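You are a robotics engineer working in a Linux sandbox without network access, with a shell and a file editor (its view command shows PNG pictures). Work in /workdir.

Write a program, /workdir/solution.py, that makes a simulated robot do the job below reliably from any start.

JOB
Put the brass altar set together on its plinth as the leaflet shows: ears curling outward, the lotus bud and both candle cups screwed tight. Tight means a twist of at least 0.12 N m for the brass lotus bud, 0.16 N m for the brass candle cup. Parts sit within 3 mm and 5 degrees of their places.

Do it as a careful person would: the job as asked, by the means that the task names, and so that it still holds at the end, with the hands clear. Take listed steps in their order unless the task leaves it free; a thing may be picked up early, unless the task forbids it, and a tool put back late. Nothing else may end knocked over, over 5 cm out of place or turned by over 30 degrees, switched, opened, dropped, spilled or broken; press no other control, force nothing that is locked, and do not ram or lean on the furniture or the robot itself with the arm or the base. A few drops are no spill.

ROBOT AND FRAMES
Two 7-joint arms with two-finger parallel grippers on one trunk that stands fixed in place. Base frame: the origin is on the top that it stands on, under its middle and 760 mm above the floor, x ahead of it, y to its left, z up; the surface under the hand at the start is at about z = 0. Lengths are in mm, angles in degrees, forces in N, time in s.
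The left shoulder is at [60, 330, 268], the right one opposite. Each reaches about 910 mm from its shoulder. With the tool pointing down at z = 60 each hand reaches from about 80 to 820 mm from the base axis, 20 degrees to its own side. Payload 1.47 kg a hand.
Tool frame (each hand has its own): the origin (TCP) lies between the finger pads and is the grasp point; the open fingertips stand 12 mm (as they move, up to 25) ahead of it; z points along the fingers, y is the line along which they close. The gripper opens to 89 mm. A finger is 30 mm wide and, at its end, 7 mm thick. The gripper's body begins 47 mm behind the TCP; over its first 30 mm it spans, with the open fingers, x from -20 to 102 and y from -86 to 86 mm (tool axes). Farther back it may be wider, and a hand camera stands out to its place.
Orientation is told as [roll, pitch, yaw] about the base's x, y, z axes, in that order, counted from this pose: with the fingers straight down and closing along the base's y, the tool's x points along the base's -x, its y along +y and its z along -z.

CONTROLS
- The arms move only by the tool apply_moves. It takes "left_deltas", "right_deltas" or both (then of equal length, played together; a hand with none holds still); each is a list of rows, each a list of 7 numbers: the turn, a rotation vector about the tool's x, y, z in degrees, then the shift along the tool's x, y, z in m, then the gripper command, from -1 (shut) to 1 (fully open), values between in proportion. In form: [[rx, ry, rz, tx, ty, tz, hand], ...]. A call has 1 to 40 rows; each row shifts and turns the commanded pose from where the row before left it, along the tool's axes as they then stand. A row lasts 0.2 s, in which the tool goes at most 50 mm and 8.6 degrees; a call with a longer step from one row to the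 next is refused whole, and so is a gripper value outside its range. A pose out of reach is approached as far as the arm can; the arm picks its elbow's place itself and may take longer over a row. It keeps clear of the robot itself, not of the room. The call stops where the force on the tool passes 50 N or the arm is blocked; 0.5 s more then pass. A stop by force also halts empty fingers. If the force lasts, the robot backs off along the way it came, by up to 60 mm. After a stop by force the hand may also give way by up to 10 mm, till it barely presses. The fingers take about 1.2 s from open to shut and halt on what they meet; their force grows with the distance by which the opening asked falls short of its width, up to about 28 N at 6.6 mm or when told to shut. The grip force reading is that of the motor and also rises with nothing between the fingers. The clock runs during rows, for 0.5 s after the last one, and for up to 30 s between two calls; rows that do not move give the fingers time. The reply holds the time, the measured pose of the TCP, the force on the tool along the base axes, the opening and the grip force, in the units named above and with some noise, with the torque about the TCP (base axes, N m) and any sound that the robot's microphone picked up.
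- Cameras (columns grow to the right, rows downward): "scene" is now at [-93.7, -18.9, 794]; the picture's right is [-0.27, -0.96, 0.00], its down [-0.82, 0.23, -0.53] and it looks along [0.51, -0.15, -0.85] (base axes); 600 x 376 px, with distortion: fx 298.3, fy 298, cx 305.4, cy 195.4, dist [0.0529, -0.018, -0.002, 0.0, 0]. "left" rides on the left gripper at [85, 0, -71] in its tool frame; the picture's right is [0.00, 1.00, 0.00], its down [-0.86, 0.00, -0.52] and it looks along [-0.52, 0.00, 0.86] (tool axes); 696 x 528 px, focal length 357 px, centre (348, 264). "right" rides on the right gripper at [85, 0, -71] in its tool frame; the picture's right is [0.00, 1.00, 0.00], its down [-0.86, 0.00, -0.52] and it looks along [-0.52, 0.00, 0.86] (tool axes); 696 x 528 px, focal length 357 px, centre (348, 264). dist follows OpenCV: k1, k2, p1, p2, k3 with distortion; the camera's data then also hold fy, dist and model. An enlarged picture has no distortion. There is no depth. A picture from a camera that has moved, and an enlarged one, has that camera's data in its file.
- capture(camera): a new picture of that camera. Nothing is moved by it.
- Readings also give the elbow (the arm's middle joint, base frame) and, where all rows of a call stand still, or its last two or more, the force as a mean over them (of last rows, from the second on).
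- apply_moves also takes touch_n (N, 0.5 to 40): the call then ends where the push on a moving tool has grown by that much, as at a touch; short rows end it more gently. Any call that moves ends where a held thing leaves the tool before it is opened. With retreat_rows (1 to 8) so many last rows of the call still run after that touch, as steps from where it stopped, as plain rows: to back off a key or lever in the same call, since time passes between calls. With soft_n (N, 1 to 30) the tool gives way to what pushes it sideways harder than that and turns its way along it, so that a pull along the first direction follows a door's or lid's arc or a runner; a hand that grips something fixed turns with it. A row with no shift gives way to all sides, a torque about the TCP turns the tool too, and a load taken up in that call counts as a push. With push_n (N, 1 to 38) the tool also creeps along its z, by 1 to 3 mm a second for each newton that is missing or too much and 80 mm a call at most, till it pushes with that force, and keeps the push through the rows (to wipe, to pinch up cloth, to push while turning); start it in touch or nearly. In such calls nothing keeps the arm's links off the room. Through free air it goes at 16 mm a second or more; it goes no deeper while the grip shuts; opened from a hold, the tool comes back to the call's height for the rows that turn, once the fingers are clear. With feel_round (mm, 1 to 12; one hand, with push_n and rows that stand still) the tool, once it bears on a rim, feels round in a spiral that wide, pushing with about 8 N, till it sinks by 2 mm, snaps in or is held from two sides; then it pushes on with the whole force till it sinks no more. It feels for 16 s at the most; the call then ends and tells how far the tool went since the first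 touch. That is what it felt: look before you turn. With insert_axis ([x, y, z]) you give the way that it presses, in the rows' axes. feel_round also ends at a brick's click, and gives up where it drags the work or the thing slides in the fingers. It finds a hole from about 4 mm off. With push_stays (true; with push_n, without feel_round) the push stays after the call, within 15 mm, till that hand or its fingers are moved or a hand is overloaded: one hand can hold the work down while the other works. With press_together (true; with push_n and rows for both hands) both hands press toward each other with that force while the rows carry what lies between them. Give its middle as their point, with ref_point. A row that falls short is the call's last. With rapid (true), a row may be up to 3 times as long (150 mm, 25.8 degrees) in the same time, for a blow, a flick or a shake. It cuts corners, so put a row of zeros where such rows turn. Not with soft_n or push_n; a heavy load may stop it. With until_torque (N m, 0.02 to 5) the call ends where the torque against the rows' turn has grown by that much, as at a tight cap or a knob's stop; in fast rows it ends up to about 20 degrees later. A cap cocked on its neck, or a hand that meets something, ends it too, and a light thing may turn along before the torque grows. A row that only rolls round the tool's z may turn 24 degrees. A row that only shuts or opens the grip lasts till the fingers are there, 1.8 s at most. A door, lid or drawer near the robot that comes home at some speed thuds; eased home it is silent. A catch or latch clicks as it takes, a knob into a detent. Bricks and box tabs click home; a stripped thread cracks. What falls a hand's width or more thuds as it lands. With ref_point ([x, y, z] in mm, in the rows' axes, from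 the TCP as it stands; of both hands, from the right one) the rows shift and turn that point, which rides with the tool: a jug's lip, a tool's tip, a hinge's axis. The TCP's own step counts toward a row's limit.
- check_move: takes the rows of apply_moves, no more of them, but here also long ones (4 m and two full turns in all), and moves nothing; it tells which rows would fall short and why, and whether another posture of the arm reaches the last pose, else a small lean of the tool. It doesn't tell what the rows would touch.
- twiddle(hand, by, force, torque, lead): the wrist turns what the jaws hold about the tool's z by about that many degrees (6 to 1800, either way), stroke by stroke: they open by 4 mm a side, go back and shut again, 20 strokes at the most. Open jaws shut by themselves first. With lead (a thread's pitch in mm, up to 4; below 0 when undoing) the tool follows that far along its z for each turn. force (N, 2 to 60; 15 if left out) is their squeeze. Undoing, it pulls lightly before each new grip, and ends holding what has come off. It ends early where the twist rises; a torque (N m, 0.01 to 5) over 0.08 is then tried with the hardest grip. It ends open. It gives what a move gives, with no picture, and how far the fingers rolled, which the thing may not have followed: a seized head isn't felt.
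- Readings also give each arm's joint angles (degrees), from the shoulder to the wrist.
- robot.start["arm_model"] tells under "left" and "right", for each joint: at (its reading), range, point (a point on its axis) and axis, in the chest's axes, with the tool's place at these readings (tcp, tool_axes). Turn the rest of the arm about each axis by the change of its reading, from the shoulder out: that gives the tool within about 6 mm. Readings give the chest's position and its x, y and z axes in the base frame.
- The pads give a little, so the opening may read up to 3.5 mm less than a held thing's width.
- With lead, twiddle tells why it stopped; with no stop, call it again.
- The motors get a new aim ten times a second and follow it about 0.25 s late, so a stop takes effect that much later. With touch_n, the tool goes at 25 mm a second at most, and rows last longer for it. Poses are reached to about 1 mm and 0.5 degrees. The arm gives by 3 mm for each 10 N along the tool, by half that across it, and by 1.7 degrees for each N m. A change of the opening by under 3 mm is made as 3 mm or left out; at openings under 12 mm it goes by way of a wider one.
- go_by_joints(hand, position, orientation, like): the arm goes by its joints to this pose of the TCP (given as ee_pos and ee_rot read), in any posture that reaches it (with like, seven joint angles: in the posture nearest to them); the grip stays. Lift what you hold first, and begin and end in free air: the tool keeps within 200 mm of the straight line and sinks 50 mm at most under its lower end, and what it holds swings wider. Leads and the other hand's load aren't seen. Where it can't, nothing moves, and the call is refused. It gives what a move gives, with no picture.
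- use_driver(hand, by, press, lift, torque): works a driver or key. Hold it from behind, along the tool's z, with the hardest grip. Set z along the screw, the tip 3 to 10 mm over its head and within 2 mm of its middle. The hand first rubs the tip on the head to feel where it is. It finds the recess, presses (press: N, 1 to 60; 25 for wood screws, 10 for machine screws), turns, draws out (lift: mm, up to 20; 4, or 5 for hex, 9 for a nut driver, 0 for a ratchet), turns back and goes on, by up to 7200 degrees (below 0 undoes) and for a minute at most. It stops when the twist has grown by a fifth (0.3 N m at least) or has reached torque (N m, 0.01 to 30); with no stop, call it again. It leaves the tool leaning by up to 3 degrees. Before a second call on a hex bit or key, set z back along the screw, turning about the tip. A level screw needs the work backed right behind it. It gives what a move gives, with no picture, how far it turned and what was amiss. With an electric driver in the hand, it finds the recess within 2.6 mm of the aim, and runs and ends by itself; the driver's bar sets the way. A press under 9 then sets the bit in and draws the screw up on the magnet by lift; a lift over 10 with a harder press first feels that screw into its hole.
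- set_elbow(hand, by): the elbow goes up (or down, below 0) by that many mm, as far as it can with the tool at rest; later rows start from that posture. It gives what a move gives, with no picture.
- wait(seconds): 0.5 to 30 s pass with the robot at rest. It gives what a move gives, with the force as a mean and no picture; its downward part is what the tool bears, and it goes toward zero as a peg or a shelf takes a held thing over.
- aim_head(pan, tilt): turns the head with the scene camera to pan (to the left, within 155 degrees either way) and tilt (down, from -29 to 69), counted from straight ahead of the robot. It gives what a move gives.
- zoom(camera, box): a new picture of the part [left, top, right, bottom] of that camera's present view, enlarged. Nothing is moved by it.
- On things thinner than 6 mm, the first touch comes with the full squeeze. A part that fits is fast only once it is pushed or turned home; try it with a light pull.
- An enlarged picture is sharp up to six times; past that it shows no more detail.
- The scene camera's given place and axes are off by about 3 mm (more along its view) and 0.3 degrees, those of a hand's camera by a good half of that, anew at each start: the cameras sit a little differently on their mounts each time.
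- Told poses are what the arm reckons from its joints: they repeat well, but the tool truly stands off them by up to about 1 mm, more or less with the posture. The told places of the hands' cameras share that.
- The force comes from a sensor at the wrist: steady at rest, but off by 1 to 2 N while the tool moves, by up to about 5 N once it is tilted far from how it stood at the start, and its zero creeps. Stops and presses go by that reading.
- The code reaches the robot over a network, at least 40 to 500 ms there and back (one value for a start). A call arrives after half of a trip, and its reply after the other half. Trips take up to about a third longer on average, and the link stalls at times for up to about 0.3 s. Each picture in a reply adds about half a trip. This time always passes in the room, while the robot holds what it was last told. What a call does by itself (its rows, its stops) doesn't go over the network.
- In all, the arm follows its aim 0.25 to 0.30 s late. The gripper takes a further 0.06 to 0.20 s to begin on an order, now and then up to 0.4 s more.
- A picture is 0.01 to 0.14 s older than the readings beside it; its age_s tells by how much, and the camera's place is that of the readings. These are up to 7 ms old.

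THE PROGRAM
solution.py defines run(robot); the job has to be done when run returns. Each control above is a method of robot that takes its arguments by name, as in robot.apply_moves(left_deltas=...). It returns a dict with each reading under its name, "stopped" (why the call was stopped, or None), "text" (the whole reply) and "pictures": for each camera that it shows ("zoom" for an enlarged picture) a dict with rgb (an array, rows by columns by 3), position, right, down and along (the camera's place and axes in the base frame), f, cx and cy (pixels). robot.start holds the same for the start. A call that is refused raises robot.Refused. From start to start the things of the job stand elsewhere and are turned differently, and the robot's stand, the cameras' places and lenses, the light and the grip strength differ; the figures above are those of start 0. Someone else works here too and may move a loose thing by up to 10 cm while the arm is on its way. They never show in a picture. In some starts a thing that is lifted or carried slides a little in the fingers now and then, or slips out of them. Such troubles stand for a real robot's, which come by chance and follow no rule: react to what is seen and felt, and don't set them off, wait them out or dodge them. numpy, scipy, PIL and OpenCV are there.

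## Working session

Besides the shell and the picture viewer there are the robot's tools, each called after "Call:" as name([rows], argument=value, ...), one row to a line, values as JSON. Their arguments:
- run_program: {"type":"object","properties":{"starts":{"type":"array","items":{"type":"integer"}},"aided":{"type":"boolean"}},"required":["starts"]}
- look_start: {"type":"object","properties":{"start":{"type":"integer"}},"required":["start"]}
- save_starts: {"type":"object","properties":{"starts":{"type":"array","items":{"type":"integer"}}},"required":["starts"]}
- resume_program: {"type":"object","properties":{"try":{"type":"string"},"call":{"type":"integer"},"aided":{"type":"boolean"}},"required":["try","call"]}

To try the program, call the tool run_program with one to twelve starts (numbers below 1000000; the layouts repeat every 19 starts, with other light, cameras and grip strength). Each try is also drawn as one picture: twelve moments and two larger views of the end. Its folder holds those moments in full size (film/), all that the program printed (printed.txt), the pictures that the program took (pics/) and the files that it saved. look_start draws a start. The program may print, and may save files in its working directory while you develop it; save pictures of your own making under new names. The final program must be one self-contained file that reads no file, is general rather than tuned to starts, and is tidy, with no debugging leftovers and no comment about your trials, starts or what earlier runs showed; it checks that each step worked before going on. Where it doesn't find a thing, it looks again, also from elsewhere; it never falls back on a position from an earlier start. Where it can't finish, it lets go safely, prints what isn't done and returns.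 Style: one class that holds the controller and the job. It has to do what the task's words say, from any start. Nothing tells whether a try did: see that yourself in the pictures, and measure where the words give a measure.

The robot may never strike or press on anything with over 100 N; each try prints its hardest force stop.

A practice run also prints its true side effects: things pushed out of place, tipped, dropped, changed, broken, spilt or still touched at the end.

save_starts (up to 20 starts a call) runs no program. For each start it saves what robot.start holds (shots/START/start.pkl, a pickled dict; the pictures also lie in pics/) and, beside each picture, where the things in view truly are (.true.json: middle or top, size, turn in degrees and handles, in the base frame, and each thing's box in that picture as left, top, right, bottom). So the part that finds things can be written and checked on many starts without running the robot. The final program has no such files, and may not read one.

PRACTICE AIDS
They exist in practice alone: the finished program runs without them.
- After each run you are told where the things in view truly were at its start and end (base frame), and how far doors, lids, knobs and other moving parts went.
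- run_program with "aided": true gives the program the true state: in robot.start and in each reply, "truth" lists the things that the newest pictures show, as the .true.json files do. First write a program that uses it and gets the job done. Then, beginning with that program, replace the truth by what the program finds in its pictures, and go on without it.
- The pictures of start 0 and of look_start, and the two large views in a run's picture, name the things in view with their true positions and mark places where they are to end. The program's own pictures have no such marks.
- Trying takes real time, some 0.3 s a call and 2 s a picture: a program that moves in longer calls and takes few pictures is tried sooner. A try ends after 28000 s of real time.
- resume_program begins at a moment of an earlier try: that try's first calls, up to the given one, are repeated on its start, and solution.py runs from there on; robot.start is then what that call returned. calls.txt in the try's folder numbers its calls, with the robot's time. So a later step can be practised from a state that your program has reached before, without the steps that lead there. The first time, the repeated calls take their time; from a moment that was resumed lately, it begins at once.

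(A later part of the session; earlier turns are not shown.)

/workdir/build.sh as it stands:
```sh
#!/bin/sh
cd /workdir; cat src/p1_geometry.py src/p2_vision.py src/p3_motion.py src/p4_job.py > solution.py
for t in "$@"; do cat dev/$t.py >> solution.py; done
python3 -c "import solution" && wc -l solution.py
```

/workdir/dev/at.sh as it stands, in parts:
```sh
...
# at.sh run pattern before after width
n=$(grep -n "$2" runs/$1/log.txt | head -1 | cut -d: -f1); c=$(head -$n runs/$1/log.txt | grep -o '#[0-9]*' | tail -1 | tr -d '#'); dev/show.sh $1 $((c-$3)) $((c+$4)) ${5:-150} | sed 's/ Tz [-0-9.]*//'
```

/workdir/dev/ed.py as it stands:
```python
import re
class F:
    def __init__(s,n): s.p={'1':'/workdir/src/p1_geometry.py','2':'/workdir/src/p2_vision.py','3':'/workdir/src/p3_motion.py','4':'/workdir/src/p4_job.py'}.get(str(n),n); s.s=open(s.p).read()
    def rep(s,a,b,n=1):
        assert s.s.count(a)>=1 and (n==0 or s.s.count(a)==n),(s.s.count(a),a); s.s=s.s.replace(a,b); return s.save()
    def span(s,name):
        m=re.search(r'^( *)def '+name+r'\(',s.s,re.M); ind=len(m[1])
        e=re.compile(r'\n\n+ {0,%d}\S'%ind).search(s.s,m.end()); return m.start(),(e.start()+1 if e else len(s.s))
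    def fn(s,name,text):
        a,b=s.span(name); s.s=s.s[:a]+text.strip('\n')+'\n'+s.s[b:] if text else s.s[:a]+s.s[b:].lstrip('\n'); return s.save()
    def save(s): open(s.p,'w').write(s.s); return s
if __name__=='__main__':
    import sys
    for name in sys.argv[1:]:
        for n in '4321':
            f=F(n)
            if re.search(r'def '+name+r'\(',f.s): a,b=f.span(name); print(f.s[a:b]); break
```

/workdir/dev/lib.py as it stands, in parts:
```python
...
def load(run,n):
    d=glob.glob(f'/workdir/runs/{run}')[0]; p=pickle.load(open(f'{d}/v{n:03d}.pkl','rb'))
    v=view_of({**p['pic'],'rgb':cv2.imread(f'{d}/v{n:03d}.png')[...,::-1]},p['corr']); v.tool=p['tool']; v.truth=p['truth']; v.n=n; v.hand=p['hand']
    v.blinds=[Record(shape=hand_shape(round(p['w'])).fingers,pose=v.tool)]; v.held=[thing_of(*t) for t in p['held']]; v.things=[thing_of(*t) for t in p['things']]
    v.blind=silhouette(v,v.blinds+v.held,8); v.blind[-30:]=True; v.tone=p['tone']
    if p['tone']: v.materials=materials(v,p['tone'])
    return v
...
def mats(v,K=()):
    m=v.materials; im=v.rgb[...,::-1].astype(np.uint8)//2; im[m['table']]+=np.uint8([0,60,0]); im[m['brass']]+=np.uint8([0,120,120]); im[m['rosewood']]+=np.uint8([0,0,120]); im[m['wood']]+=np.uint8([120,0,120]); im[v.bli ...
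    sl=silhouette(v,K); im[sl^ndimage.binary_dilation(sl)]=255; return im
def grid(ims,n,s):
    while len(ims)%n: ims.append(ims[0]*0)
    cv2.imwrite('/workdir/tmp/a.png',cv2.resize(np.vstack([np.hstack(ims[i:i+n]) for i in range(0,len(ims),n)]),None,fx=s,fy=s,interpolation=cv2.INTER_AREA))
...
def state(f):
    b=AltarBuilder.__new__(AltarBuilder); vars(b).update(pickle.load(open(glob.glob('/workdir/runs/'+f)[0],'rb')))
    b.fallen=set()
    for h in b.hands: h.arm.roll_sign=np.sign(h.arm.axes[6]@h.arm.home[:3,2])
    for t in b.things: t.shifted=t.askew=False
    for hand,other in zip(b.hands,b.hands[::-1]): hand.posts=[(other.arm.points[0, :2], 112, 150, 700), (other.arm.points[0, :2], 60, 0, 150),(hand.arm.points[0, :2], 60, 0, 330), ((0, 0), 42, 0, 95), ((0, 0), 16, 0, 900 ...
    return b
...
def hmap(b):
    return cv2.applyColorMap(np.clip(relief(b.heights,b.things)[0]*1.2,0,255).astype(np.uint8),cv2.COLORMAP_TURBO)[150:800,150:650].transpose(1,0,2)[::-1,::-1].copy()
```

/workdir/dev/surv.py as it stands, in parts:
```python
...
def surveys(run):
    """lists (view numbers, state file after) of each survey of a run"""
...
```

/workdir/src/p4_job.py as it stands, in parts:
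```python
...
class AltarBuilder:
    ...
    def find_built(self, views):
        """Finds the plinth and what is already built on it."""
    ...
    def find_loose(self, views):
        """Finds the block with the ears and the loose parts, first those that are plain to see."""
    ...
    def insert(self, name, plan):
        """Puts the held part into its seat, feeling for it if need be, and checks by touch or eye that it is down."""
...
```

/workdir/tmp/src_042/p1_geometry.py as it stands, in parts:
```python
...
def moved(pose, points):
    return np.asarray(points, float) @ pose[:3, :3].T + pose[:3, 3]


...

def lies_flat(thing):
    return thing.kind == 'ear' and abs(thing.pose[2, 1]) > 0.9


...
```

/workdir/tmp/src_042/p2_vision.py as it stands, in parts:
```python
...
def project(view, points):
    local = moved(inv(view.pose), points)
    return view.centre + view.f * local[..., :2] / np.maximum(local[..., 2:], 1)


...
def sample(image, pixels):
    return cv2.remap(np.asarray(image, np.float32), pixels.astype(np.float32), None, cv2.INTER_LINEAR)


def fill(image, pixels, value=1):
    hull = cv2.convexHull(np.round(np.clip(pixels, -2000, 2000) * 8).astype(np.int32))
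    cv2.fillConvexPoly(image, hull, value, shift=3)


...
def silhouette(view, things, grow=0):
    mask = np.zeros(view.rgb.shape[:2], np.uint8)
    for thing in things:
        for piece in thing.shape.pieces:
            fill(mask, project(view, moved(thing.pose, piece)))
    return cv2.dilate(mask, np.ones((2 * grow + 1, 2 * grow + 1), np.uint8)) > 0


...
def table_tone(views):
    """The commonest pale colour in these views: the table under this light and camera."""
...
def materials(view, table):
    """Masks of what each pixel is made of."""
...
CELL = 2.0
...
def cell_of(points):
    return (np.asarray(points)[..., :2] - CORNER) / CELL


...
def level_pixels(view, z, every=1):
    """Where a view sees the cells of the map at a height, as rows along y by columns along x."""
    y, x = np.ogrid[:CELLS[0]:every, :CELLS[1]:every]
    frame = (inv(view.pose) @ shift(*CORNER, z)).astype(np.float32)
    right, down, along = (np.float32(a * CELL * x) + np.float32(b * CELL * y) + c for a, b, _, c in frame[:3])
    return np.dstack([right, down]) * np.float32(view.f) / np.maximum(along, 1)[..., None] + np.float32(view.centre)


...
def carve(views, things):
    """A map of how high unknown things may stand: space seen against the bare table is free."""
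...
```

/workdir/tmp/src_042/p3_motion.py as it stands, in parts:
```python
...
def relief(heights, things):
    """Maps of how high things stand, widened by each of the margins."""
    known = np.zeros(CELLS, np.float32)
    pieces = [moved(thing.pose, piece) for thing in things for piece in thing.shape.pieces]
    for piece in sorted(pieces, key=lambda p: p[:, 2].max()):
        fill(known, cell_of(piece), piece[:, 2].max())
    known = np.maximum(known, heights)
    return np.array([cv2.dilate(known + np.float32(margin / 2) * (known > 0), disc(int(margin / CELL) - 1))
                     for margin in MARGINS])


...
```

```bash
cd /workdir && grep -o "\[pan [^t]*t[0-9]*\]" runs/048_start127/log.txt | head -3; grep -o "\[leaflet [^t]*t[0-9]*\]" runs/048_start127/log.txt | head -1;  sed -n '100p;111,215p' runs/048_start127/log.txt | sed 's/ Tz [-0-9.]*//; s/ g [0-9]* q/ q/' | cut -c1-175
```

```text
[pan [426.0, -251.0, 138.0] y-20.0 t0]
[pan [489.0, -159.0, 27.0] y-110.0 t128]
[pan [469.0, -185.0, 8.0] y-115.0 t180]
[leaflet [410.0, 25.0, 133.0] y-38.0 t0]
      things [('plinth', [334.0, -173.0, 16.0], 0), ('candlestick', [427.0, -249.0, 86.0], 0), ('candlestick', [242.0, -96.0, 86.0], 0), ('censer', [335.0, -171.0, 71.0], 0), 
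>mount second pan real=167
>drag lid real=167
   #539 t=1104.5 apply6 r p 210.9 -94.0 329.6 r -0.1 0.0 0.1 F 0.1 -0.5 -0.7 w 87.6 q 80 -41 -16 134 -10 86 -111
   #540 t=1108.9 go_by0 r p 495.5 -150.0 330.0 r 0.1 0.0 134.9 F 0.5 -0.6 -0.5 w 87.6 q 31 -2 -9 102 0 80 68
   #541 t=1110.5 apply4 r p 495.5 -150.1 284.2 r 0.1 0.0 135.0 F 0.3 -0.3 -0.6 w 87.6 q 31 -1 -8 109 0 72 68
   #542 t=1112.6 apply1 r p 495.5 -150.1 284.2 r 0.1 0.0 135.0 F 0.2 -0.4 -0.5 w 0.0 q 31 -1 -8 109 0 72 68
   #543 t=1114.7 apply6 r p 496.4 -149.8 205.9 r -0.3 0.0 135.0 F 0.2 -0.3 -0.5 w 0.0 q 30 2 -8 119 0 59 67
   #544 t=1121.4 apply38 touch_n=5 r p 496.1 -149.2 67.8 r 0.2 -0.1 135.0 F 0.3 -0.3 -0.7 w 0.0 q 29 15 -7 127 3 38 66 STOP 30 (right hand): touch; the commanded pose now lies
   #545 t=1124.5 apply12 push_n=4 r p 467.1 -128.9 51.8 r 0.2 -0.1 135.0 F 0.6 -0.5 -0.5 w 0.0 q 32 14 -6 132 2 34 70
   #546 t=1126.7 apply7 r p 467.2 -129.0 77.1 r 0.2 0.0 135.0 F 0.1 -0.1 -0.6 w 0.0 q 32 11 -6 131 2 38 70
   #547 t=1128.2 apply1 r p 467.2 -128.9 77.0 r 0.2 0.0 135.0 F 0.1 -0.1 -0.8 w 40.0 q 32 11 -6 131 2 38 70
>examine lid real=188
   #548 t=1130.6 apply6 r p 466.9 -129.3 284.5 r 0.1 0.0 135.0 F -0.1 -1.0 -0.4 w 40.0 q 32 -5 -5 113 0 72 72
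   #549 t=1133.9 apply13 r p 469.6 -127.6 263.3 r 0.1 0.0 -149.9 F 0.5 -0.4 -0.6 w 40.0 q 32 -4 -6 115 0 68 -3
    look 119 #550 [pan [469.0, -185.0, 8.0] y-115.0 t180] [leaflet [414.0, 32.0, 133.0] y-36.0 t0]
      identify lid -> pan [119] m=0.11 n=280 sw=0.00 tilt=0 mid [ 457.06 -125.52    7.52] was [ 469.68 -127.43   18.8 ]
>search lid real=192
   #551 t=1136.2 apply5 r p 469.8 -127.2 329.7 r 0.1 -0.1 -140.6 F 0.3 -0.4 -0.8 w 40.0 q 32 -4 -6 105 -1 79 -13
    look 120 #552
   #553 t=1140.8 apply15 r p 497.7 -177.5 88.3 r -0.3 -0.2 -164.7 F 0.1 -0.1 -0.5 w 40.0 q 27 11 -8 129 3 41 2
    look 121 #554
      identify pan -> pan [121] m=0.97 n=236 sw=0.00 tilt=180 mid [ 468.46 -184.98    6.95] was [ 468.  -186.     7.5]
>plan pan real=199
      plan None
>plan pan real=199
      plan None
>make_room pan real=199
>drag pan real=199
   #555 t=1144.4 apply4 r p 496.6 -177.5 196.9 r -0.3 -0.1 -164.7 F 0.4 -0.3 -0.9 w 40.0 q 26 1 -7 122 0 58 4
   #556 t=1147.5 apply12 r p 473.1 -185.5 197.4 r -0.1 -37.8 165.2 F 0.3 -0.1 -0.6 w 40.0 q 24 24 -16 92 20 100 19
   #557 t=1149.3 apply1 r p 473.1 -185.5 197.4 r -0.1 -37.8 165.2 F 0.4 -0.1 -0.7 w 0.0 q 24 24 -16 92 20 100 19
   #558 t=1151.1 apply5 r p 472.6 -186.1 141.8 r 0.0 -38.1 164.7 F 0.2 -0.2 -0.3 w 0.0 q 23 28 -15 97 21 93 17
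   #559 t=1156.3 apply24 touch_n=5 r p 472.0 -185.9 43.4 r 0.0 -38.1 165.2 F 1.0 -0.2 2.7 w 0.0 q 22 37 -13 100 23 82 13 STOP 22 (right hand): touch; the commanded pose now li
   #560 t=1159.4 apply12 push_n=4 r p 492.6 -159.3 43.2 r 0.1 -38.0 165.2 F -0.4 -1.5 2.9 w 0.0 q 23 41 -12 92 24 84 16
   #561 t=1161.5 apply7 r p 492.2 -158.0 66.9 r 0.0 -38.0 165.2 F 0.2 -0.2 -0.4 w 0.0 q 23 38 -12 92 23 86 17
   #562 t=1163.1 apply1 r p 492.2 -158.0 66.8 r 0.0 -38.1 165.2 F 0.2 -0.1 -0.5 w 40.0 q 23 38 -12 92 23 86 17
>drag pan real=220
   #563 t=1165.8 apply6 r p 492.0 -158.0 292.0 r 0.0 -38.0 165.2 F 0.3 -0.2 -0.1 w 40.0 q 20 28 -11 72 21 116 26
   #564 t=1168.5 apply10 r p 488.4 -156.0 226.0 r 0.1 0.0 164.8 F -0.3 -0.8 -0.7 w 40.0 q 31 -1 -9 118 0 63 38
   #565 t=1170.1 apply1 r p 488.8 -156.0 226.4 r 0.1 0.0 164.8 F -0.2 -0.2 -0.5 w 0.0 q 31 -1 -9 118 0 63 38
   #566 t=1172.3 apply7 r p 489.5 -156.6 103.2 r 0.1 0.0 164.8 F 0.3 -0.2 -0.7 w 0.0 q 30 9 -8 128 2 43 36
   #567 t=1176.1 apply17 touch_n=5 r p 489.3 -156.7 39.2 r 0.1 0.0 165.3 F -0.2 -0.5 0.0 w 0.0 q 32 18 -10 130 5 33 33 STOP 16 (right hand): touch; the commanded pose now lies
   #568 t=1179.3 apply12 push_n=4 r p 475.4 -125.6 39.2 r 0.0 0.1 165.2 F 0.2 -1.9 4.8 w 0.0 q 35 17 -9 130 5 33 38
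   #569 t=1181.4 apply7 r p 474.2 -125.5 62.4 r 0.1 0.0 165.3 F 0.0 0.0 -0.6 w 0.0 q 36 14 -9 130 4 36 38
   #570 t=1183.1 apply1 r p 474.3 -125.5 62.2 r 0.1 0.0 165.3 F -0.1 -0.1 -0.6 w 40.0 q 36 14 -9 130 4 36 38
>examine pan real=242
   #571 t=1185.7 apply7 r p 473.7 -127.1 288.7 r 0.1 0.0 165.3 F 0.3 -0.2 -0.6 w 40.0 q 35 -3 -8 111 -1 73 41
   #572 t=1188.2 apply9 r p 415.8 -140.1 134.3 r 0.0 0.1 -164.9 F 0.2 -0.1 -0.5 w 40.0 q 36 -5 -8 139 -1 46 14
    look 122 #573 [pan [475.0, -128.0, 8.0] y-117.0 t180] [leaflet [422.0, 52.0, 133.0] y-31.0 t0]
      identify pan -> pan [122] m=1.00 n=358 sw=0.00 tilt=180 mid [ 475.46 -127.96    7.04] was [ 473.14 -125.48    6.95]
>plan pan real=247
      plan None
>plan pan real=247
      plan (np.float64(26.1), 'right', 'lean', 30, 30, 'goal', array([ 529.9 , -330.  ,   14.54]), [[29.0, 16.0, -0.0, 137.0, -77.0, 23.0, -59.0], [5.0, 36.0, 2.0, 102.0, -18.
   #574 t=1193.4 apply1 r p 415.8 -140.1 134.4 r 0.0 0.1 -165.0 F 0.2 -0.1 -0.6 w 70.0 q 36 -5 -8 139 -1 46 14
   #575 t=1195.3 apply5 r p 415.7 -140.7 295.6 r 0.0 0.2 -165.0 F 0.1 -0.2 -1.0 w 70.0 q 38 -15 -9 121 -2 73 15
   #576 t=1200.8 apply24 r p 475.8 -127.7 290.7 r 0.2 -29.8 -20.2 F -0.1 -0.4 -0.7 w 70.0 q 52 -16 -15 130 -36 54 -104
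   #577 t=1209.5 apply40 touch_n=5 r p 476.2 -127.4 92.7 r 0.2 -29.8 -20.2 F 0.0 -0.3 -0.8 w 70.0 q 46 5 -16 141 -58 25 -78
   #578 t=1212.5 apply13 touch_n=5 r p 476.6 -127.3 49.1 r 0.3 -29.8 -20.2 F 0.2 -0.5 -0.7 w 70.0 q 46 13 -17 139 -67 20 -68 STOP 11 (right hand): touch; the commanded pose no
>drag pan real=266
   #579 t=1215.2 apply7 r p 475.4 -126.4 298.6 r 0.3 -29.7 -20.2 F -0.1 -0.3 -0.9 w 70.0 q 48 -16 -11 129 -34 55 -106
   #580 t=1218.3 apply12 r p 482.9 -134.9 279.7 r -0.1 0.0 -45.0 F -0.1 -0.4 -0.5 w 70.0 q 45 -2 -20 111 -1 71 -110
   #581 t=1220.2 apply1 r p 482.9 -134.7 279.5 r -0.1 0.0 -44.9 F 0.2 -0.3 -0.5 w 0.0 q 45 -2 -20 111 -1 71 -110
   #582 t=1221.9 apply4 r p 481.5 -134.4 236.3 r -0.1 0.0 -44.9 F 0.1 -0.2 -0.7 w 0.0 q 44 -1 -19 117 0 64 -110
   #583 t=1230.6 apply40 touch_n=5 r p 482.4 -134.7 40.7 r -0.1 0.0 -45.0 F 0.1 -0.2 -0.3 w 0.0 q 44 18 -19 129 11 34 -118
   #584 t=1231.9 apply4 touch_n=5 r p 482.1 -134.5 39.2 r -0.1 0.0 -44.9 F -0.3 -0.4 -0.3 w 0.0 q 44 19 -19 129 11 34 -118 STOP 3 (right hand): touch; the commanded pose now l
   #585 t=1235.0 apply12 push_n=4 r p 454.5 -112.9 39.1 r 0.2 -0.1 -45.1 F 0.7 -1.1 3.2 w 0.0 q 47 16 -18 133 10 32 -113
    MOVED brass drip pan [476.0, -128.0, 7.0] [448.0, -106.0, 7.0] yaw -117.0 -117.0 tilt 180
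    MOVED dining chair [721.0, -137.0, -276.0] [406.0, 140.0, -276.0] yaw -39.0 -41.0 tilt 0
    MOVED dining chair [406.0, 140.0, -276.0] [721.0, -137.0, -276.0] yaw -41.0 -39.0 tilt 0
   #586 t=1237.0 apply6 r p 453.6 -114.2 61.8 r 0.1 -0.1 -45.0 F 0.0 -0.2 -0.9 w 0.0 q 48 13 -19 133 7 35 -111
   #587 t=1238.5 apply1 r p 453.5 -114.2 61.6 r 0.0 -0.1 -45.0 F 0.3 -0.1 -0.8 w 40.0 q 48 13 -19 133 7 35 -111
>examine pan real=290
   #588 t=1241.1 apply7 r p 453.2 -113.8 289.6 r 0.1 -0.1 -45.0 F -0.1 -0.3 -0.5 w 40.0 q 47 -6 -17 113 -2 72 -105
   #589 t=1244.4 apply13 r p 446.8 -107.4 262.5 r 0.1 -0.2 -120.1 F 0.0 -0.2 -0.4 w 40.0 q 42 -6 -12 117 -1 68 -29
    look 123 #590 [pan [448.0, -106.0, 8.0] y-117.0 t180] [leaflet [424.0, 55.0, 133.0] y-31.0 t0]
      identify pan -> pan [123] m=0.85 n=322 sw=0.00 tilt=180 mid [ 447.82 -105.56    7.13] was [ 447.14 -107.39    7.04]
>plan pan real=295
      plan (np.float64(122.2), 'right', 'lean', 66, 39, 'goal', array([ 532.8 , -324.98,   27.03]), [[11.0, 42.0, -9.0, 110.0, 60.0, 85.0, -157.0], [11.0, 38.0, 3.0, 98.0, -30
   #591 t=1246.8 apply1 r p 446.8 -107.4 262.8 r 0.1 -0.2 -120.1 F -0.1 -0.2 -0.3 w 70.0 q 42 -6 -12 117 -1 68 -29
   #592 t=1252.3 apply23 r p 453.3 -115.8 209.0 r 0.3 66.3 -59.9 F 0.1 0.0 -0.3 w 70.0 q 27 21 -29 112 60 100 -142
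   #593 t=1260.4 apply37 touch_n=5 r p 453.6 -116.3 31.7 r 0.4 66.0 -59.6 F 0.2 -1.5 0.9 w 70.0 q 24 44 -25 109 67 93 -160
    look 124 #594 [leaflet [424.0, 57.0, 133.0] y-30.0 t0] [chair [406.0, 140.0, -276.0] y-41.0 t0] [chair [721.0, -137.0, -276.0] y-39.0 t0]
      fit reach_for pan [124] m=0.92 n=328 sw=0.00 d= [-0.19 -1.13 -0.27] [-0.01 -0.02  0.  ] at [ 447.63 -106.69   14.36]
      fit reach_for pan [123, 124] m=0.82 n=651 sw=0.00 d= [-0.26 -0.47 -1.03] [-0.03  0.01  0.  ] at [ 447.57 -106.03   13.6 ]
   #595 t=1262.1 apply3 touch_n=4 r p 454.3 -115.5 30.3 r 0.5 66.1 -59.4 F 0.1 -0.3 -0.4 w 70.0 q 24 44 -24 109 67 93 -160 STOP 3 (right hand): touch; the commanded pose now l
>examine pan real=307
   #596 t=1264.6 apply7 r p 453.3 -115.5 263.0 r 0.5 66.0 -59.4 F 0.1 -0.2 -0.6 w 70.0 q 27 16 -29 110 58 103 -136
   #597 t=1269.8 apply22 r p 448.2 -105.2 263.3 r -0.1 0.0 -119.8 F 0.0 -0.1 -0.6 w 70.0 q 44 -5 -13 117 -1 68 -29
    look 125 #598 [leaflet [424.0, 59.0, 133.0] y-30.0 t0]
      identify pan -> pan [125] m=0.91 n=318 sw=0.00 tilt=180 mid [ 447.84 -105.86    7.03] was [ 447.57 -106.03    6.1 ]
>plan pan real=313
      plan (np.float64(130.4), 'right', 'lean', 66, 39, 'goal', array([ 532.8 , -324.98,   27.04]), [[11.0, 42.0, -9.0, 110.0, 60.0, 85.0, -157.0], [11.0, 38.0, 3.0, 98.0, -30
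   #599 t=1271.6 apply1 r p 448.3 -105.3 263.3 r -0.2 0.0 -119.8 F -0.2 -0.2 -0.5 w 70.0 q 44 -5 -13 117 -1 68 -29
   #600 t=1277.0 apply23 r p 453.3 -116.1 209.1 r 0.1 65.9 -60.0 F -0.2 -0.1 -0.1 w 70.0 q 27 21 -29 112 60 100 -142
   #601 t=1285.2 apply37 touch_n=5 r p 454.6 -116.7 31.9 r 0.1 65.8 -60.1 F 0.2 -0.2 -0.2 w 70.0 q 24 44 -25 109 67 93 -159
    look 126 #602
      fit reach_for pan [126] m=0.90 n=334 sw=0.00 d= [-0.16 -0.99 -0.23] [-0.01 -0.01  0.  ] at [ 447.68 -106.86   14.3 ]
      fit reach_for pan [125, 126] m=0.82 n=659 sw=0.00 d= [-0.2  -0.34 -0.98] [-0.02  0.01  0.  ] at [ 447.64 -106.21   13.55]
   #603 t=1287.1 apply3 touch_n=4 r p 453.5 -116.4 24.8 r -0.2 65.8 -60.3 F -0.5 -0.7 0.4 w 70.0 q 24 45 -24 109 67 92 -160 STOP 3 (right hand): touch; the commanded pose now 
>examine pan real=325
   #604 t=1289.7 apply7 r p 452.8 -117.5 263.3 r 0.1 65.8 -60.1 F -0.1 0.1 -0.7 w 70.0 q 27 15 -29 110 58 103 -136
   #605 t=1294.9 apply22 r p 448.3 -106.0 262.8 r 0.0 0.2 -120.0 F 0.1 -0.5 -0.7 w 70.0 q 44 -6 -13 117 -1 68 -29
    look 127 #606
      identify pan -> pan [127] m=0.91 n=317 sw=0.00 tilt=180 mid [ 447.86 -105.72    7.02] was [ 447.64 -106.21    6.05]
```

```bash
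cd /workdir && python3 - <<'E'
exec(open('/workdir/dev/lib.py').read())
f=sorted(glob.glob('/workdir/runs/048_start127/mount_*.pkl'))[-1]
b=state(f[14:]); im=hmap(b)
# crop around x 300..700, y -350..250
H=relief(b.heights,b.things)[0]
c0=cell_of((200,-350)).astype(int); c1=cell_of((750,300)).astype(int)
im=cv2.applyColorMap(np.clip(H*1.0,0,255).astype(np.uint8),cv2.COLORMAP_TURBO)[c0[1]:c1[1],c0[0]:c1[0]].transpose(1,0,2)[::-1,::-1].copy()
im=cv2.resize(im,(624,528),interpolation=cv2.INTER_NEAREST)
v=load('048*',120)
cv2.imwrite('tmp/a.png',np.hstack([im,np.clip(v.rgb[...,::-1]*1.3,0,255).astype(np.uint8)]))
E
```

```text
(no output)
```

View /workdir/tmp/a.png

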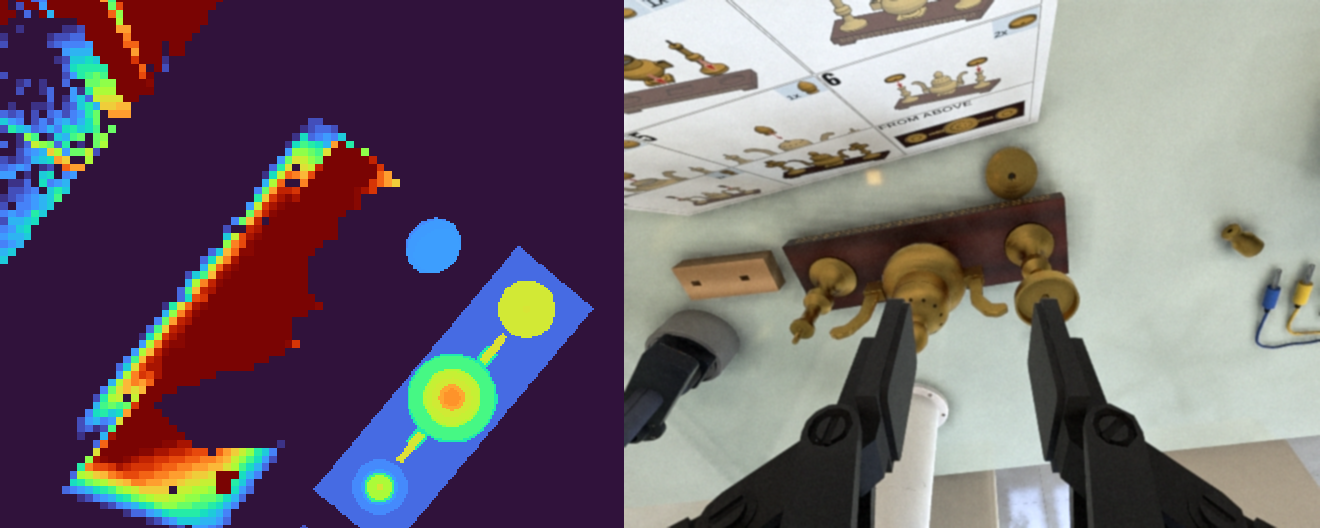

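```bash
cd /workdir && python3 - <<'E'
exec(open('/workdir/dev/lib.py').read())
import re
L=open('runs/048_start127/log.txt').read().split('>survey 1')[1].split('>look_at')[0]
ns=[int(x) for x in re.findall(r'look (\d+) ',L)]; print(ns)
vs=[load('048*',n) for n in ns]; print([(v.hand,np.round(v.tone,3).tolist()) for v in (vs[0],vs[-1])])
grid([mats(v) for v in vs[:6]],3,0.62)
E
```

```text
[107, 108, 109, 110, 111, 112, 113, 114, 115, 116]
[('left', [0.013000000268220901, 0.14499999582767487]), ('right', [-0.04600000008940697, 0.05999999865889549])]
```

View /workdir/tmp/a.png

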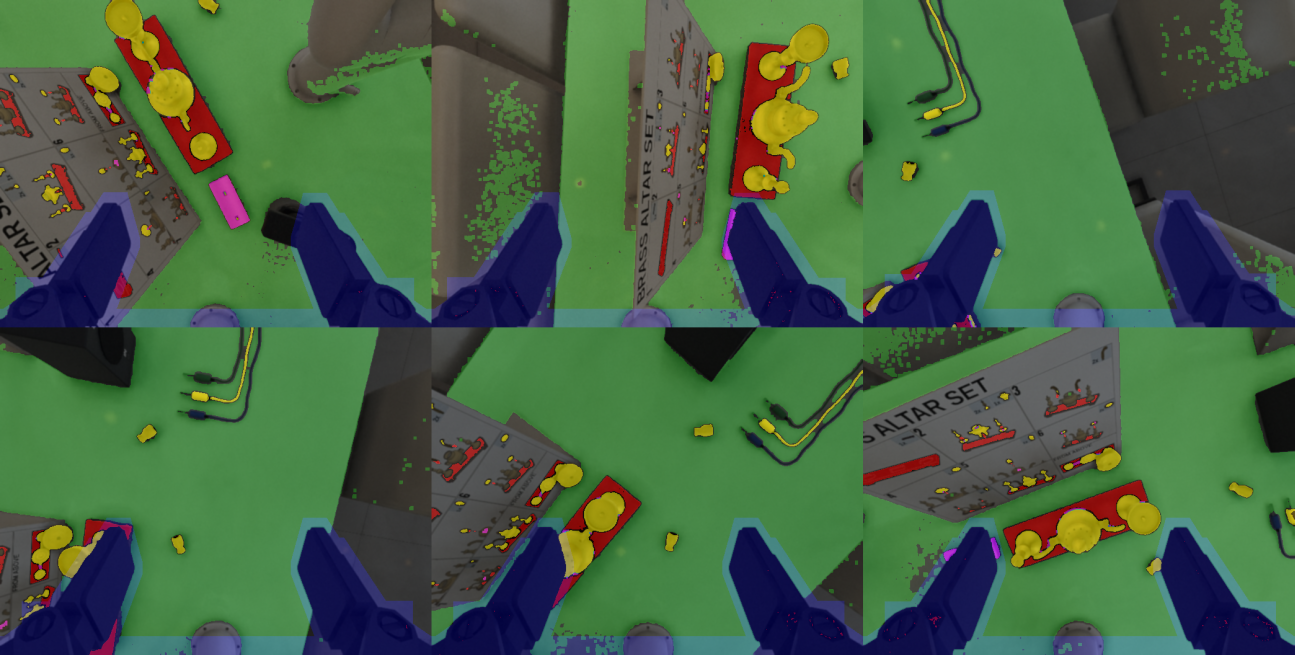

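```bash
cd /workdir && cat tmp/t3.py; python3 - <<'E'
import sys; sys.path.insert(0,'dev')
from ed import F
f=F(2)
f.fn('carve','''def carve(views, things):
    """A map of how high unknown things may stand.

    Space seen against the bare table is free; space in line with a known thing is free only close to one.
    """
    marks, limits = [], np.where(relief(0, things)[-1, ::4, ::4] > 0, -1, -4)
    for view in views:
        known = silhouette(view, things, 9)
        free = view.materials['table'] | known
        free |= ndimage.binary_closing(free, np.ones((5, 5)))
        marks.append(np.select([view.blind, known & ~view.materials['table'], free], [0, -3, -9], 1))
    heights = unknown = 0
    for z in range(0, 300, 10):
        votes = np.array([sample(mark, level_pixels(view, z, 4)) for view, mark in zip(views, marks)])
        solid_here = votes.min(0) > limits
        if z == 0:
            unknown = solid_here & (votes.max(0) > 0.5)
        heights = np.where(unknown & solid_here & ((heights == z) | ((votes > 0.5).sum(0) > 2)), z + 10, heights)
    return np.roll(np.kron(heights, np.ones((4, 4))), (-2, -2), (0, 1)).astype(np.float32)
''')
E
tail -22 src/p2_vision.py | head -5
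```

```text
import sys; sys.path.insert(0,'/workdir/dev')
import lib; from lib import *
from surv import surveys
src=open('/workdir/src/p2_vision.py').read(); a=src.index('def best_guess'); b=src.index('def evidence_for')
exec(src[a:b].replace("best = Record(gain=gain, thing=thing_of(kind, pose))","best = Record(gain=gain, thing=thing_of(kind, pose)); best.thing.pose[3,3]=1; RAT[tuple(pose[:2,3].round(3))]=gain/seen"),vars(lib)); lib.RAT={}
for run in sys.argv[1:]:
    fs=sorted(glob.glob(f'/workdir/runs/{run}/survey_*.pkl'),key=lambda f:int(f.split('_')[-1][:-4]))
    for f,ns in list(zip(fs,surveys(run)))[:4]:
        b=state(f.split('runs/')[1]); V=[load(run,n) for n in ns]
        for h in b.hands:
            own=[v for v in V if v.hand==h.name]; tone=h.tone or table_tone(own[:6])
            for v in own: v.hand=h; v.tone=tone; v.materials=materials(v,tone)
        t=time.time(); b.find_built(V); b.find_loose(V)
        print(run,len(ns),round(time.time()-t),[(x.kind[:6],*middle_of(x)[:2].round().astype(int).tolist(),round(float(lib.RAT.get(tuple(x.pose[:2,3].round(3)),0)),2)) for x in b.loose() if x.kind=='ear' or lib.RAT.get(tuple(x.pose[:2,3].round(3)),0)<.72],b.missing())
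    return agree / visible if visible > 0.3 * whole else None


def carve(views, things):
    """A map of how high unknown things may stand.
```

```bash
cd /workdir && cat > tmp/t13.py <<'E'
import sys; sys.path.insert(0,'/workdir/dev')
import lib; from lib import *
from surv import surveys
src=open('/workdir/tmp/src_042/p2_vision.py').read(); exec(src[src.index('def carve'):].replace('def carve','def carve_old'),vars(lib))
ims=[]
for arg in sys.argv[1:]:
    run,k=arg.split(':'); k=int(k)
    fs=sorted(glob.glob(f'/workdir/runs/{run}/survey_*.pkl'),key=lambda f:int(f.split('_')[-1][:-4]))
    f,ns=list(zip(fs,surveys(run)))[k]
    b=state(f.split('runs/')[1]); V=[load(run,n) for n in ns]
    for h in b.hands:
        own=[v for v in V if v.hand==h.name]; tone=h.tone or table_tone(own[:6])
        for v in own: v.hand=h; v.tone=tone; v.materials=materials(v,tone)
    b.find_built(V); b.find_loose(V)
    W=[v for v in V if v.hand is not b.builder][:2]+[v for v in V if v.hand is b.builder]
    for c in lib.carve_old,lib.carve:
        H=c(W,b.things)
        for at,radius,*_ in b.builder.posts[1:]: cv2.circle(H,cell_of(at).astype(int).tolist(),int((radius+45)/CELL),0,-1)
        H=relief(H,b.things)[0]; c0=cell_of((0,-800)).astype(int); c1=cell_of((800,350)).astype(int)
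        im=cv2.applyColorMap(np.clip(H*.8+15*(H>0),0,255).astype(np.uint8),cv2.COLORMAP_TURBO)[c0[1]:c1[1],c0[0]:c1[0]].transpose(1,0,2)[::-1,::-1].copy()
        cv2.putText(im,arg[-6:],(5,390),0,.8,(255,255,255),2); im[:,-2:]=255; ims.append(im)
grid(ims,4,0.62)
E
python3 tmp/t13.py 048_start127:1 040_start112:1 040_start108:0 040_start113:0 041_start138:0 041_start136:0 040_start118:0 041_start120:0
```

```text
(no output)
```

View /workdir/tmp/a.png

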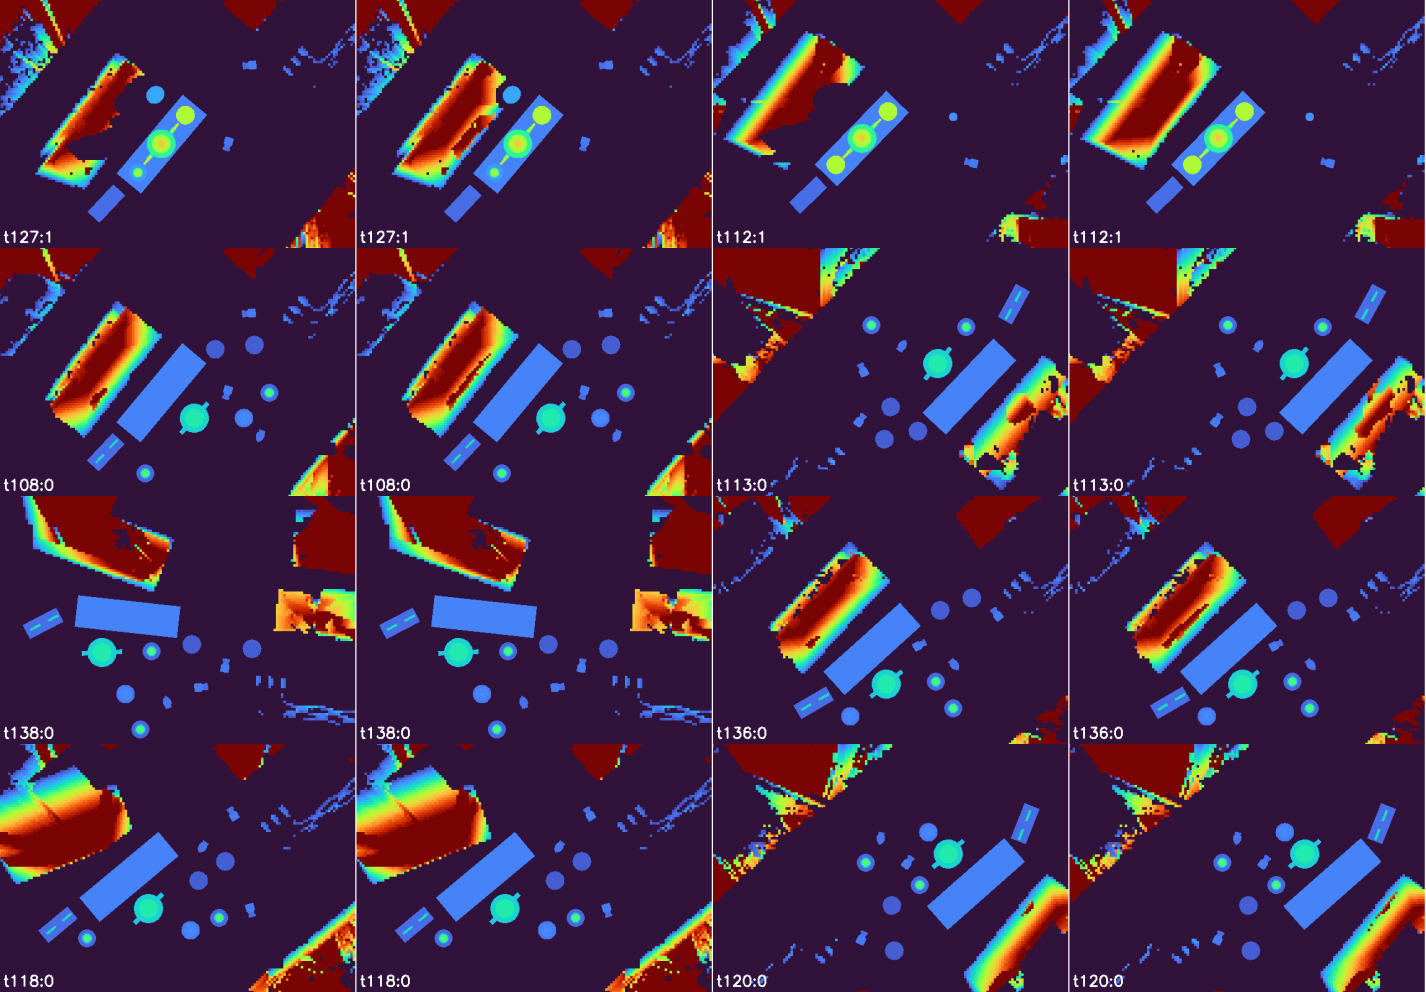

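```bash
cd /workdir && python3 - <<'E'
import sys; sys.path.insert(0,'dev')
from ed import F
f=F(2)
f.fn('carve','''def carve(views, things):
    """A map of how high unknown things may stand: a ray is free down to the bare table or to a known thing."""
    pieces = sorted(pieces_of(things), key=lambda piece: piece[:, 2].min())
    marks = []
    for view in views:
        free, ends = view.materials['table'] | silhouette(view, things, 9), np.zeros(view.blind.shape, np.float32)
        free |= ndimage.binary_closing(free, np.ones((5, 5)))
        for piece in pieces:
            fill(ends, project(view, piece), piece[:, 2].min())
        marks.append(np.dstack([np.select([view.blind, free], [0, -9], 1), ndimage.maximum_filter(ends, 21)]))
    heights = unknown = 0
    for z in range(0, 300, 10):
        seen = np.array([sample(mark, level_pixels(view, z, 4)) for view, mark in zip(views, marks)])
        votes = seen[..., 0] * (seen[..., 1] < z + 30)
        solid_here = votes.min(0) > -4
        if z == 0:
            unknown = solid_here & (votes.max(0) > 0.5)
        heights = np.where(unknown & solid_here & ((heights == z) | ((votes > 0.5).sum(0) > 2)), z + 10, heights)
    return np.roll(np.kron(heights, np.ones((4, 4))), (-2, -2), (0, 1)).astype(np.float32)
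''')
f.rep("""    for thing in things:
        for piece in thing.shape.pieces:
            fill(mask, project(view, moved(thing.pose, piece)))
""","""    for piece in pieces_of(things):
        fill(mask, project(view, piece))
""")
F(1).rep('''def lies_flat(thing):''','''def pieces_of(things):
    return [moved(thing.pose, piece) for thing in things for piece in thing.shape.pieces]


def lies_flat(thing):''')
F(3).rep("""    pieces = [moved(thing.pose, piece) for thing in things for piece in thing.shape.pieces]
    for piece in sorted(pieces, key=lambda p: p[:, 2].max()):
""","""    for piece in sorted(pieces_of(things), key=lambda piece: piece[:, 2].max()):
""")
E
python3 tmp/t13.py 048_start127:1 040_start112:1 040_start108:0 040_start113:0 041_start146:2 041_start146:3 040_start109:1 040_start111:1
```

```text
(no output)
```

View /workdir/tmp/a.png

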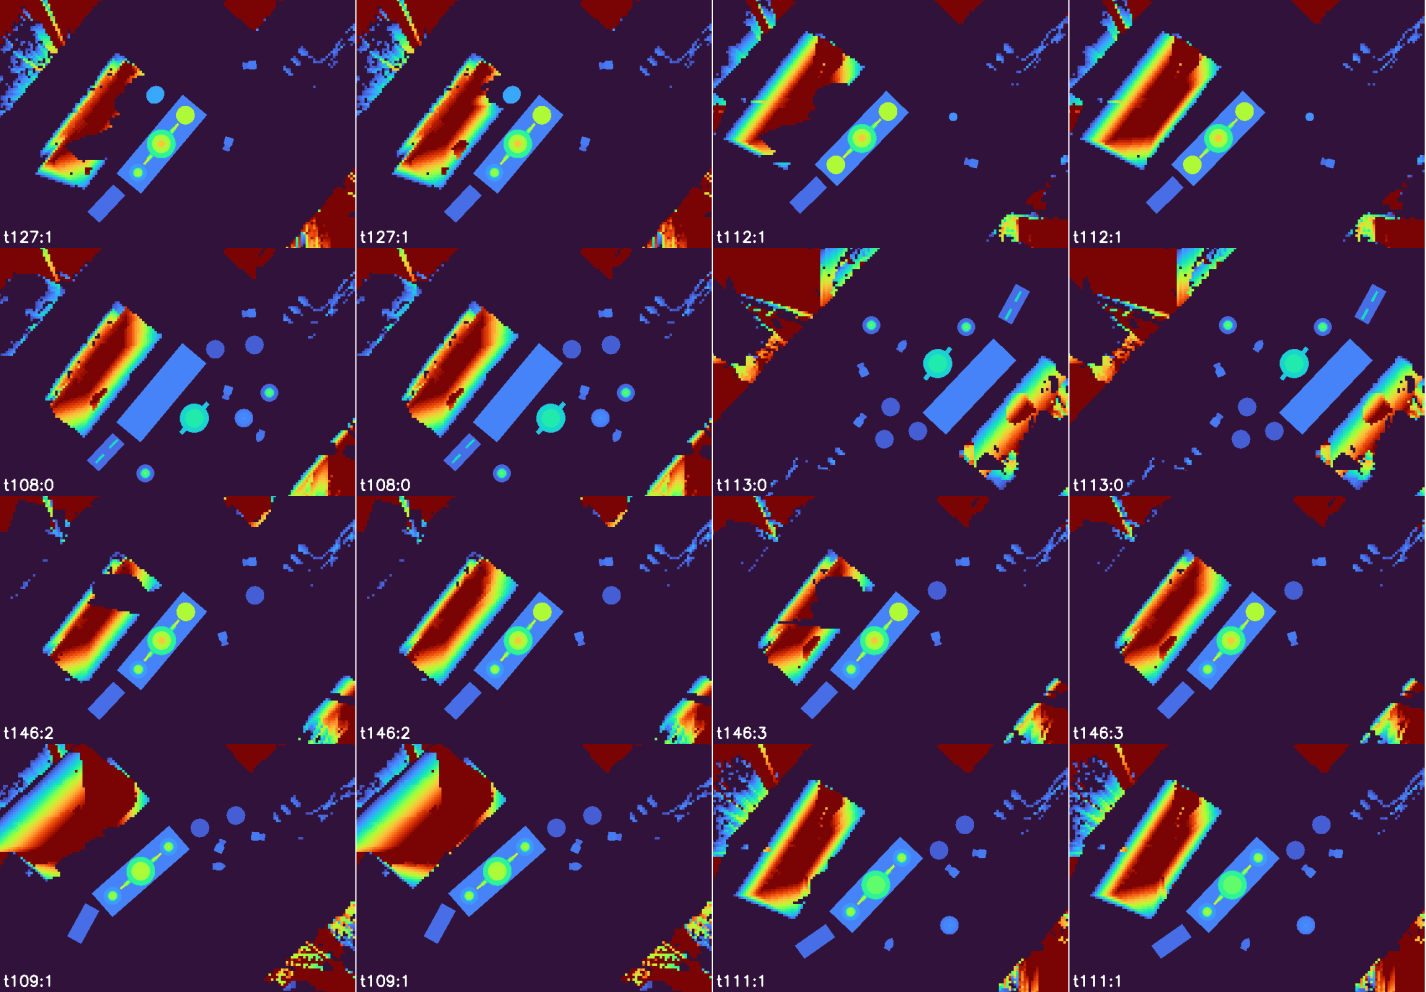

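```bash
cd /workdir && awk 'length>120' src/*.py; ./build.sh tail borrow
```

```text
1932 solution.py
```

Call:
resume_program(try="042_start127", call=435, aided=true)

```text
start 127: the program ran to its end; ended at 1272 s after 166 calls; force stops 0; side effects: none; picture: runs/049_start127/film.png
truly, at the start (base frame, mm): rosewood plinth middle [333.0, -173.0, 16.0], turned -40.0 degrees; brass censer middle [251.0, -278.0, 47.0], turned -41.0 degrees; brass ear middle [121.0, 27.0, 44.0], turned -44.0 degrees; brass ear middle [168.0, -18.0, 44.0], turned -44.0 degrees; brass candlestick middle [74.0, -119.0, 62.0], turned -56.0 degrees; brass drip pan middle [473.0, -347.0, 8.0], turned -36.0 degrees; brass candlestick middle [332.0, -521.0, 62.0], turned 155.0 degrees; brass drip pan middle [486.0, -473.0, 8.0], turned -114.0 degrees; brass candle cup middle [333.0, -386.0, 13.0], turned 76.0 degrees; brass candle cup middle [588.0, -456.0, 13.0], turned 7.0 degrees; altar set leaflet middle [410.0, 24.0, 133.0], turned -38.0 degrees; blue plug middle [575.0, -567.0, 7.0], turned -40.0 degrees; yellow plug middle [606.0, -593.0, 7.0], turned -40.0 degrees; green plug middle [637.0, -618.0, 7.0], turned -40.0 degrees; slotted block middle [141.0, 7.0, 11.0], turned -44.0 degrees; left party speaker middle [781.0, -455.0, 87.0], turned -40.0 degrees
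truly, at the end (base frame, mm): rosewood plinth middle [333.0, -173.0, 16.0], turned -40.0 degrees; brass censer middle [334.0, -173.0, 72.0], turned -40.0 degrees; brass ear middle [282.0, -130.0, 113.0], turned 140.0 degrees; brass ear middle [385.0, -217.0, 113.0], turned -40.0 degrees; censer lid middle [333.0, -174.0, 134.0], turned 172.0 degrees; brass candlestick middle [425.0, -251.0, 87.0], turned -58.0 degrees; brass drip pan middle [426.0, -251.0, 138.0], turned -20.0 degrees; brass candlestick middle [242.0, -96.0, 87.0], turned 159.0 degrees; brass drip pan middle [242.0, -95.0, 138.0], turned -164.0 degrees; brass lotus bud middle [333.0, -174.0, 165.0], turned -50.0 degrees; brass candle cup middle [333.0, -386.0, 13.0], turned 76.0 degrees; brass candle cup middle [588.0, -456.0, 13.0], turned 7.0 degrees; altar set leaflet middle [419.0, 46.0, 133.0], turned -32.0 degrees; slotted block middle [141.0, 7.0, 11.0], turned -44.0 degrees
Trouble: the lid is not where it was.
real 316 sim 1272.4 looks 129
```

```bash
cd /workdir && sed -n '111,200p' runs/049_start127/log.txt | grep -E "^>|look|push_n|STOP|plan" | sed 's/ Tz [-0-9.]*//; s/ g [0-9]* q.*STOP/ STOP/' | cut -c1-150
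```

```text
   #541 t=1114.8 apply40 touch_n=5 r p 495.3 -148.0 72.1 r 0.0 0.0 119.8 F 0.0 -0.4 -0.4 w 0.0 STOP 31 (right hand): touch; the commanded pose now lie
   #542 t=1117.9 apply12 push_n=4 r p 516.8 -176.6 50.2 r -0.1 0.0 119.7 F 0.2 -0.5 -0.6 w 0.0 g 22 q 26 19 -7 126 4 36 76
>examine lid real=180
    look 119 #547 [pan [469.0, -185.0, 8.0] y-115.0 t180] [leaflet [412.0, 27.0, 133.0] y-37.0 t0] [speaker [781.0, -455.0, 87.0] y-40.0 t0]
>search lid real=185
    look 120 #550
    look 121 #552
>plan pan real=192
      plan None
>plan pan real=193
      plan None
>make_room pan real=193
>drag pan real=193
   #557 t=1151.0 apply24 touch_n=5 r p 471.9 -186.1 43.3 r 0.0 -38.0 164.7 F 0.7 -0.2 1.7 w 0.0 STOP 22 (right hand): touch; the commanded pose now li
   #558 t=1154.2 apply12 push_n=4 r p 500.2 -165.5 43.0 r 0.1 -38.0 164.7 F -1.2 -1.2 5.1 w 0.0 g 23 q 17 41 -6 91 20 84 18
>drag pan real=211
   #565 t=1171.5 apply26 touch_n=5 r p 496.5 -162.8 43.1 r -0.1 -24.7 135.3 F 0.5 0.1 -0.3 w 0.0 STOP 24 (right hand): touch; the commanded pose now l
   #566 t=1174.7 apply12 push_n=4 r p 529.6 -173.6 42.9 r -0.2 -24.7 135.4 F -0.8 0.2 4.4 w 0.0 g 23 q 16 30 -7 108 27 60 37
>examine pan real=230
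    look 122 #571 [pan [531.0, -176.0, 8.0] y-115.0 t180] [leaflet [421.0, 44.0, 133.0] y-32.0 t0]
>plan pan real=235
      plan (np.float64(56.0), 'right', 'lean', 66, 39, 'goal', array([ 562.44, -282.69,   27.  ]), [[-1.0, 67.0, -1.0, 62.0, 38.0, 108.0, -149.0], [13
    look 123 #577 [chair [721.0, -137.0, -276.0] y-39.0 t0]
>pick pan real=249
>set_down real=253
    look 124 #583 [pan [557.0, -286.0, 69.0] y126.0 t75] [plug [606.0, -593.0, 7.0] y-40.0 t90] [leaflet [419.0, 46.0, 133.0] y-32.0 t0]
   #587 t=1227.5 apply9 touch_n=3 r p 573.0 -274.6 34.4 r 0.2 -38.8 -140.6 F -0.3 -0.4 -0.8 w 58.4 STOP 6 (right hand): touch; the commanded pose now 
>examine pan real=273
    look 125 #591 [pan [568.0, -281.0, 8.0] y113.0 t0]
>plan pan real=277
      plan (np.float64(2.1), 'right', 'lean', 0, 0, 'goal', array([241.06, -95.74, 130.75]), [[6.0, 26.0, -0.0, 119.0, -0.0, 35.0, 81.0], [52.0, -30.0
    look 126 #595 [plug [637.0, -618.0, 7.0] y-40.0 t90]
>pick pan real=286
```

```bash
cd /workdir && cp -r src tmp/src_050 && ./build.sh tail
```

```text
1924 solution.py
```

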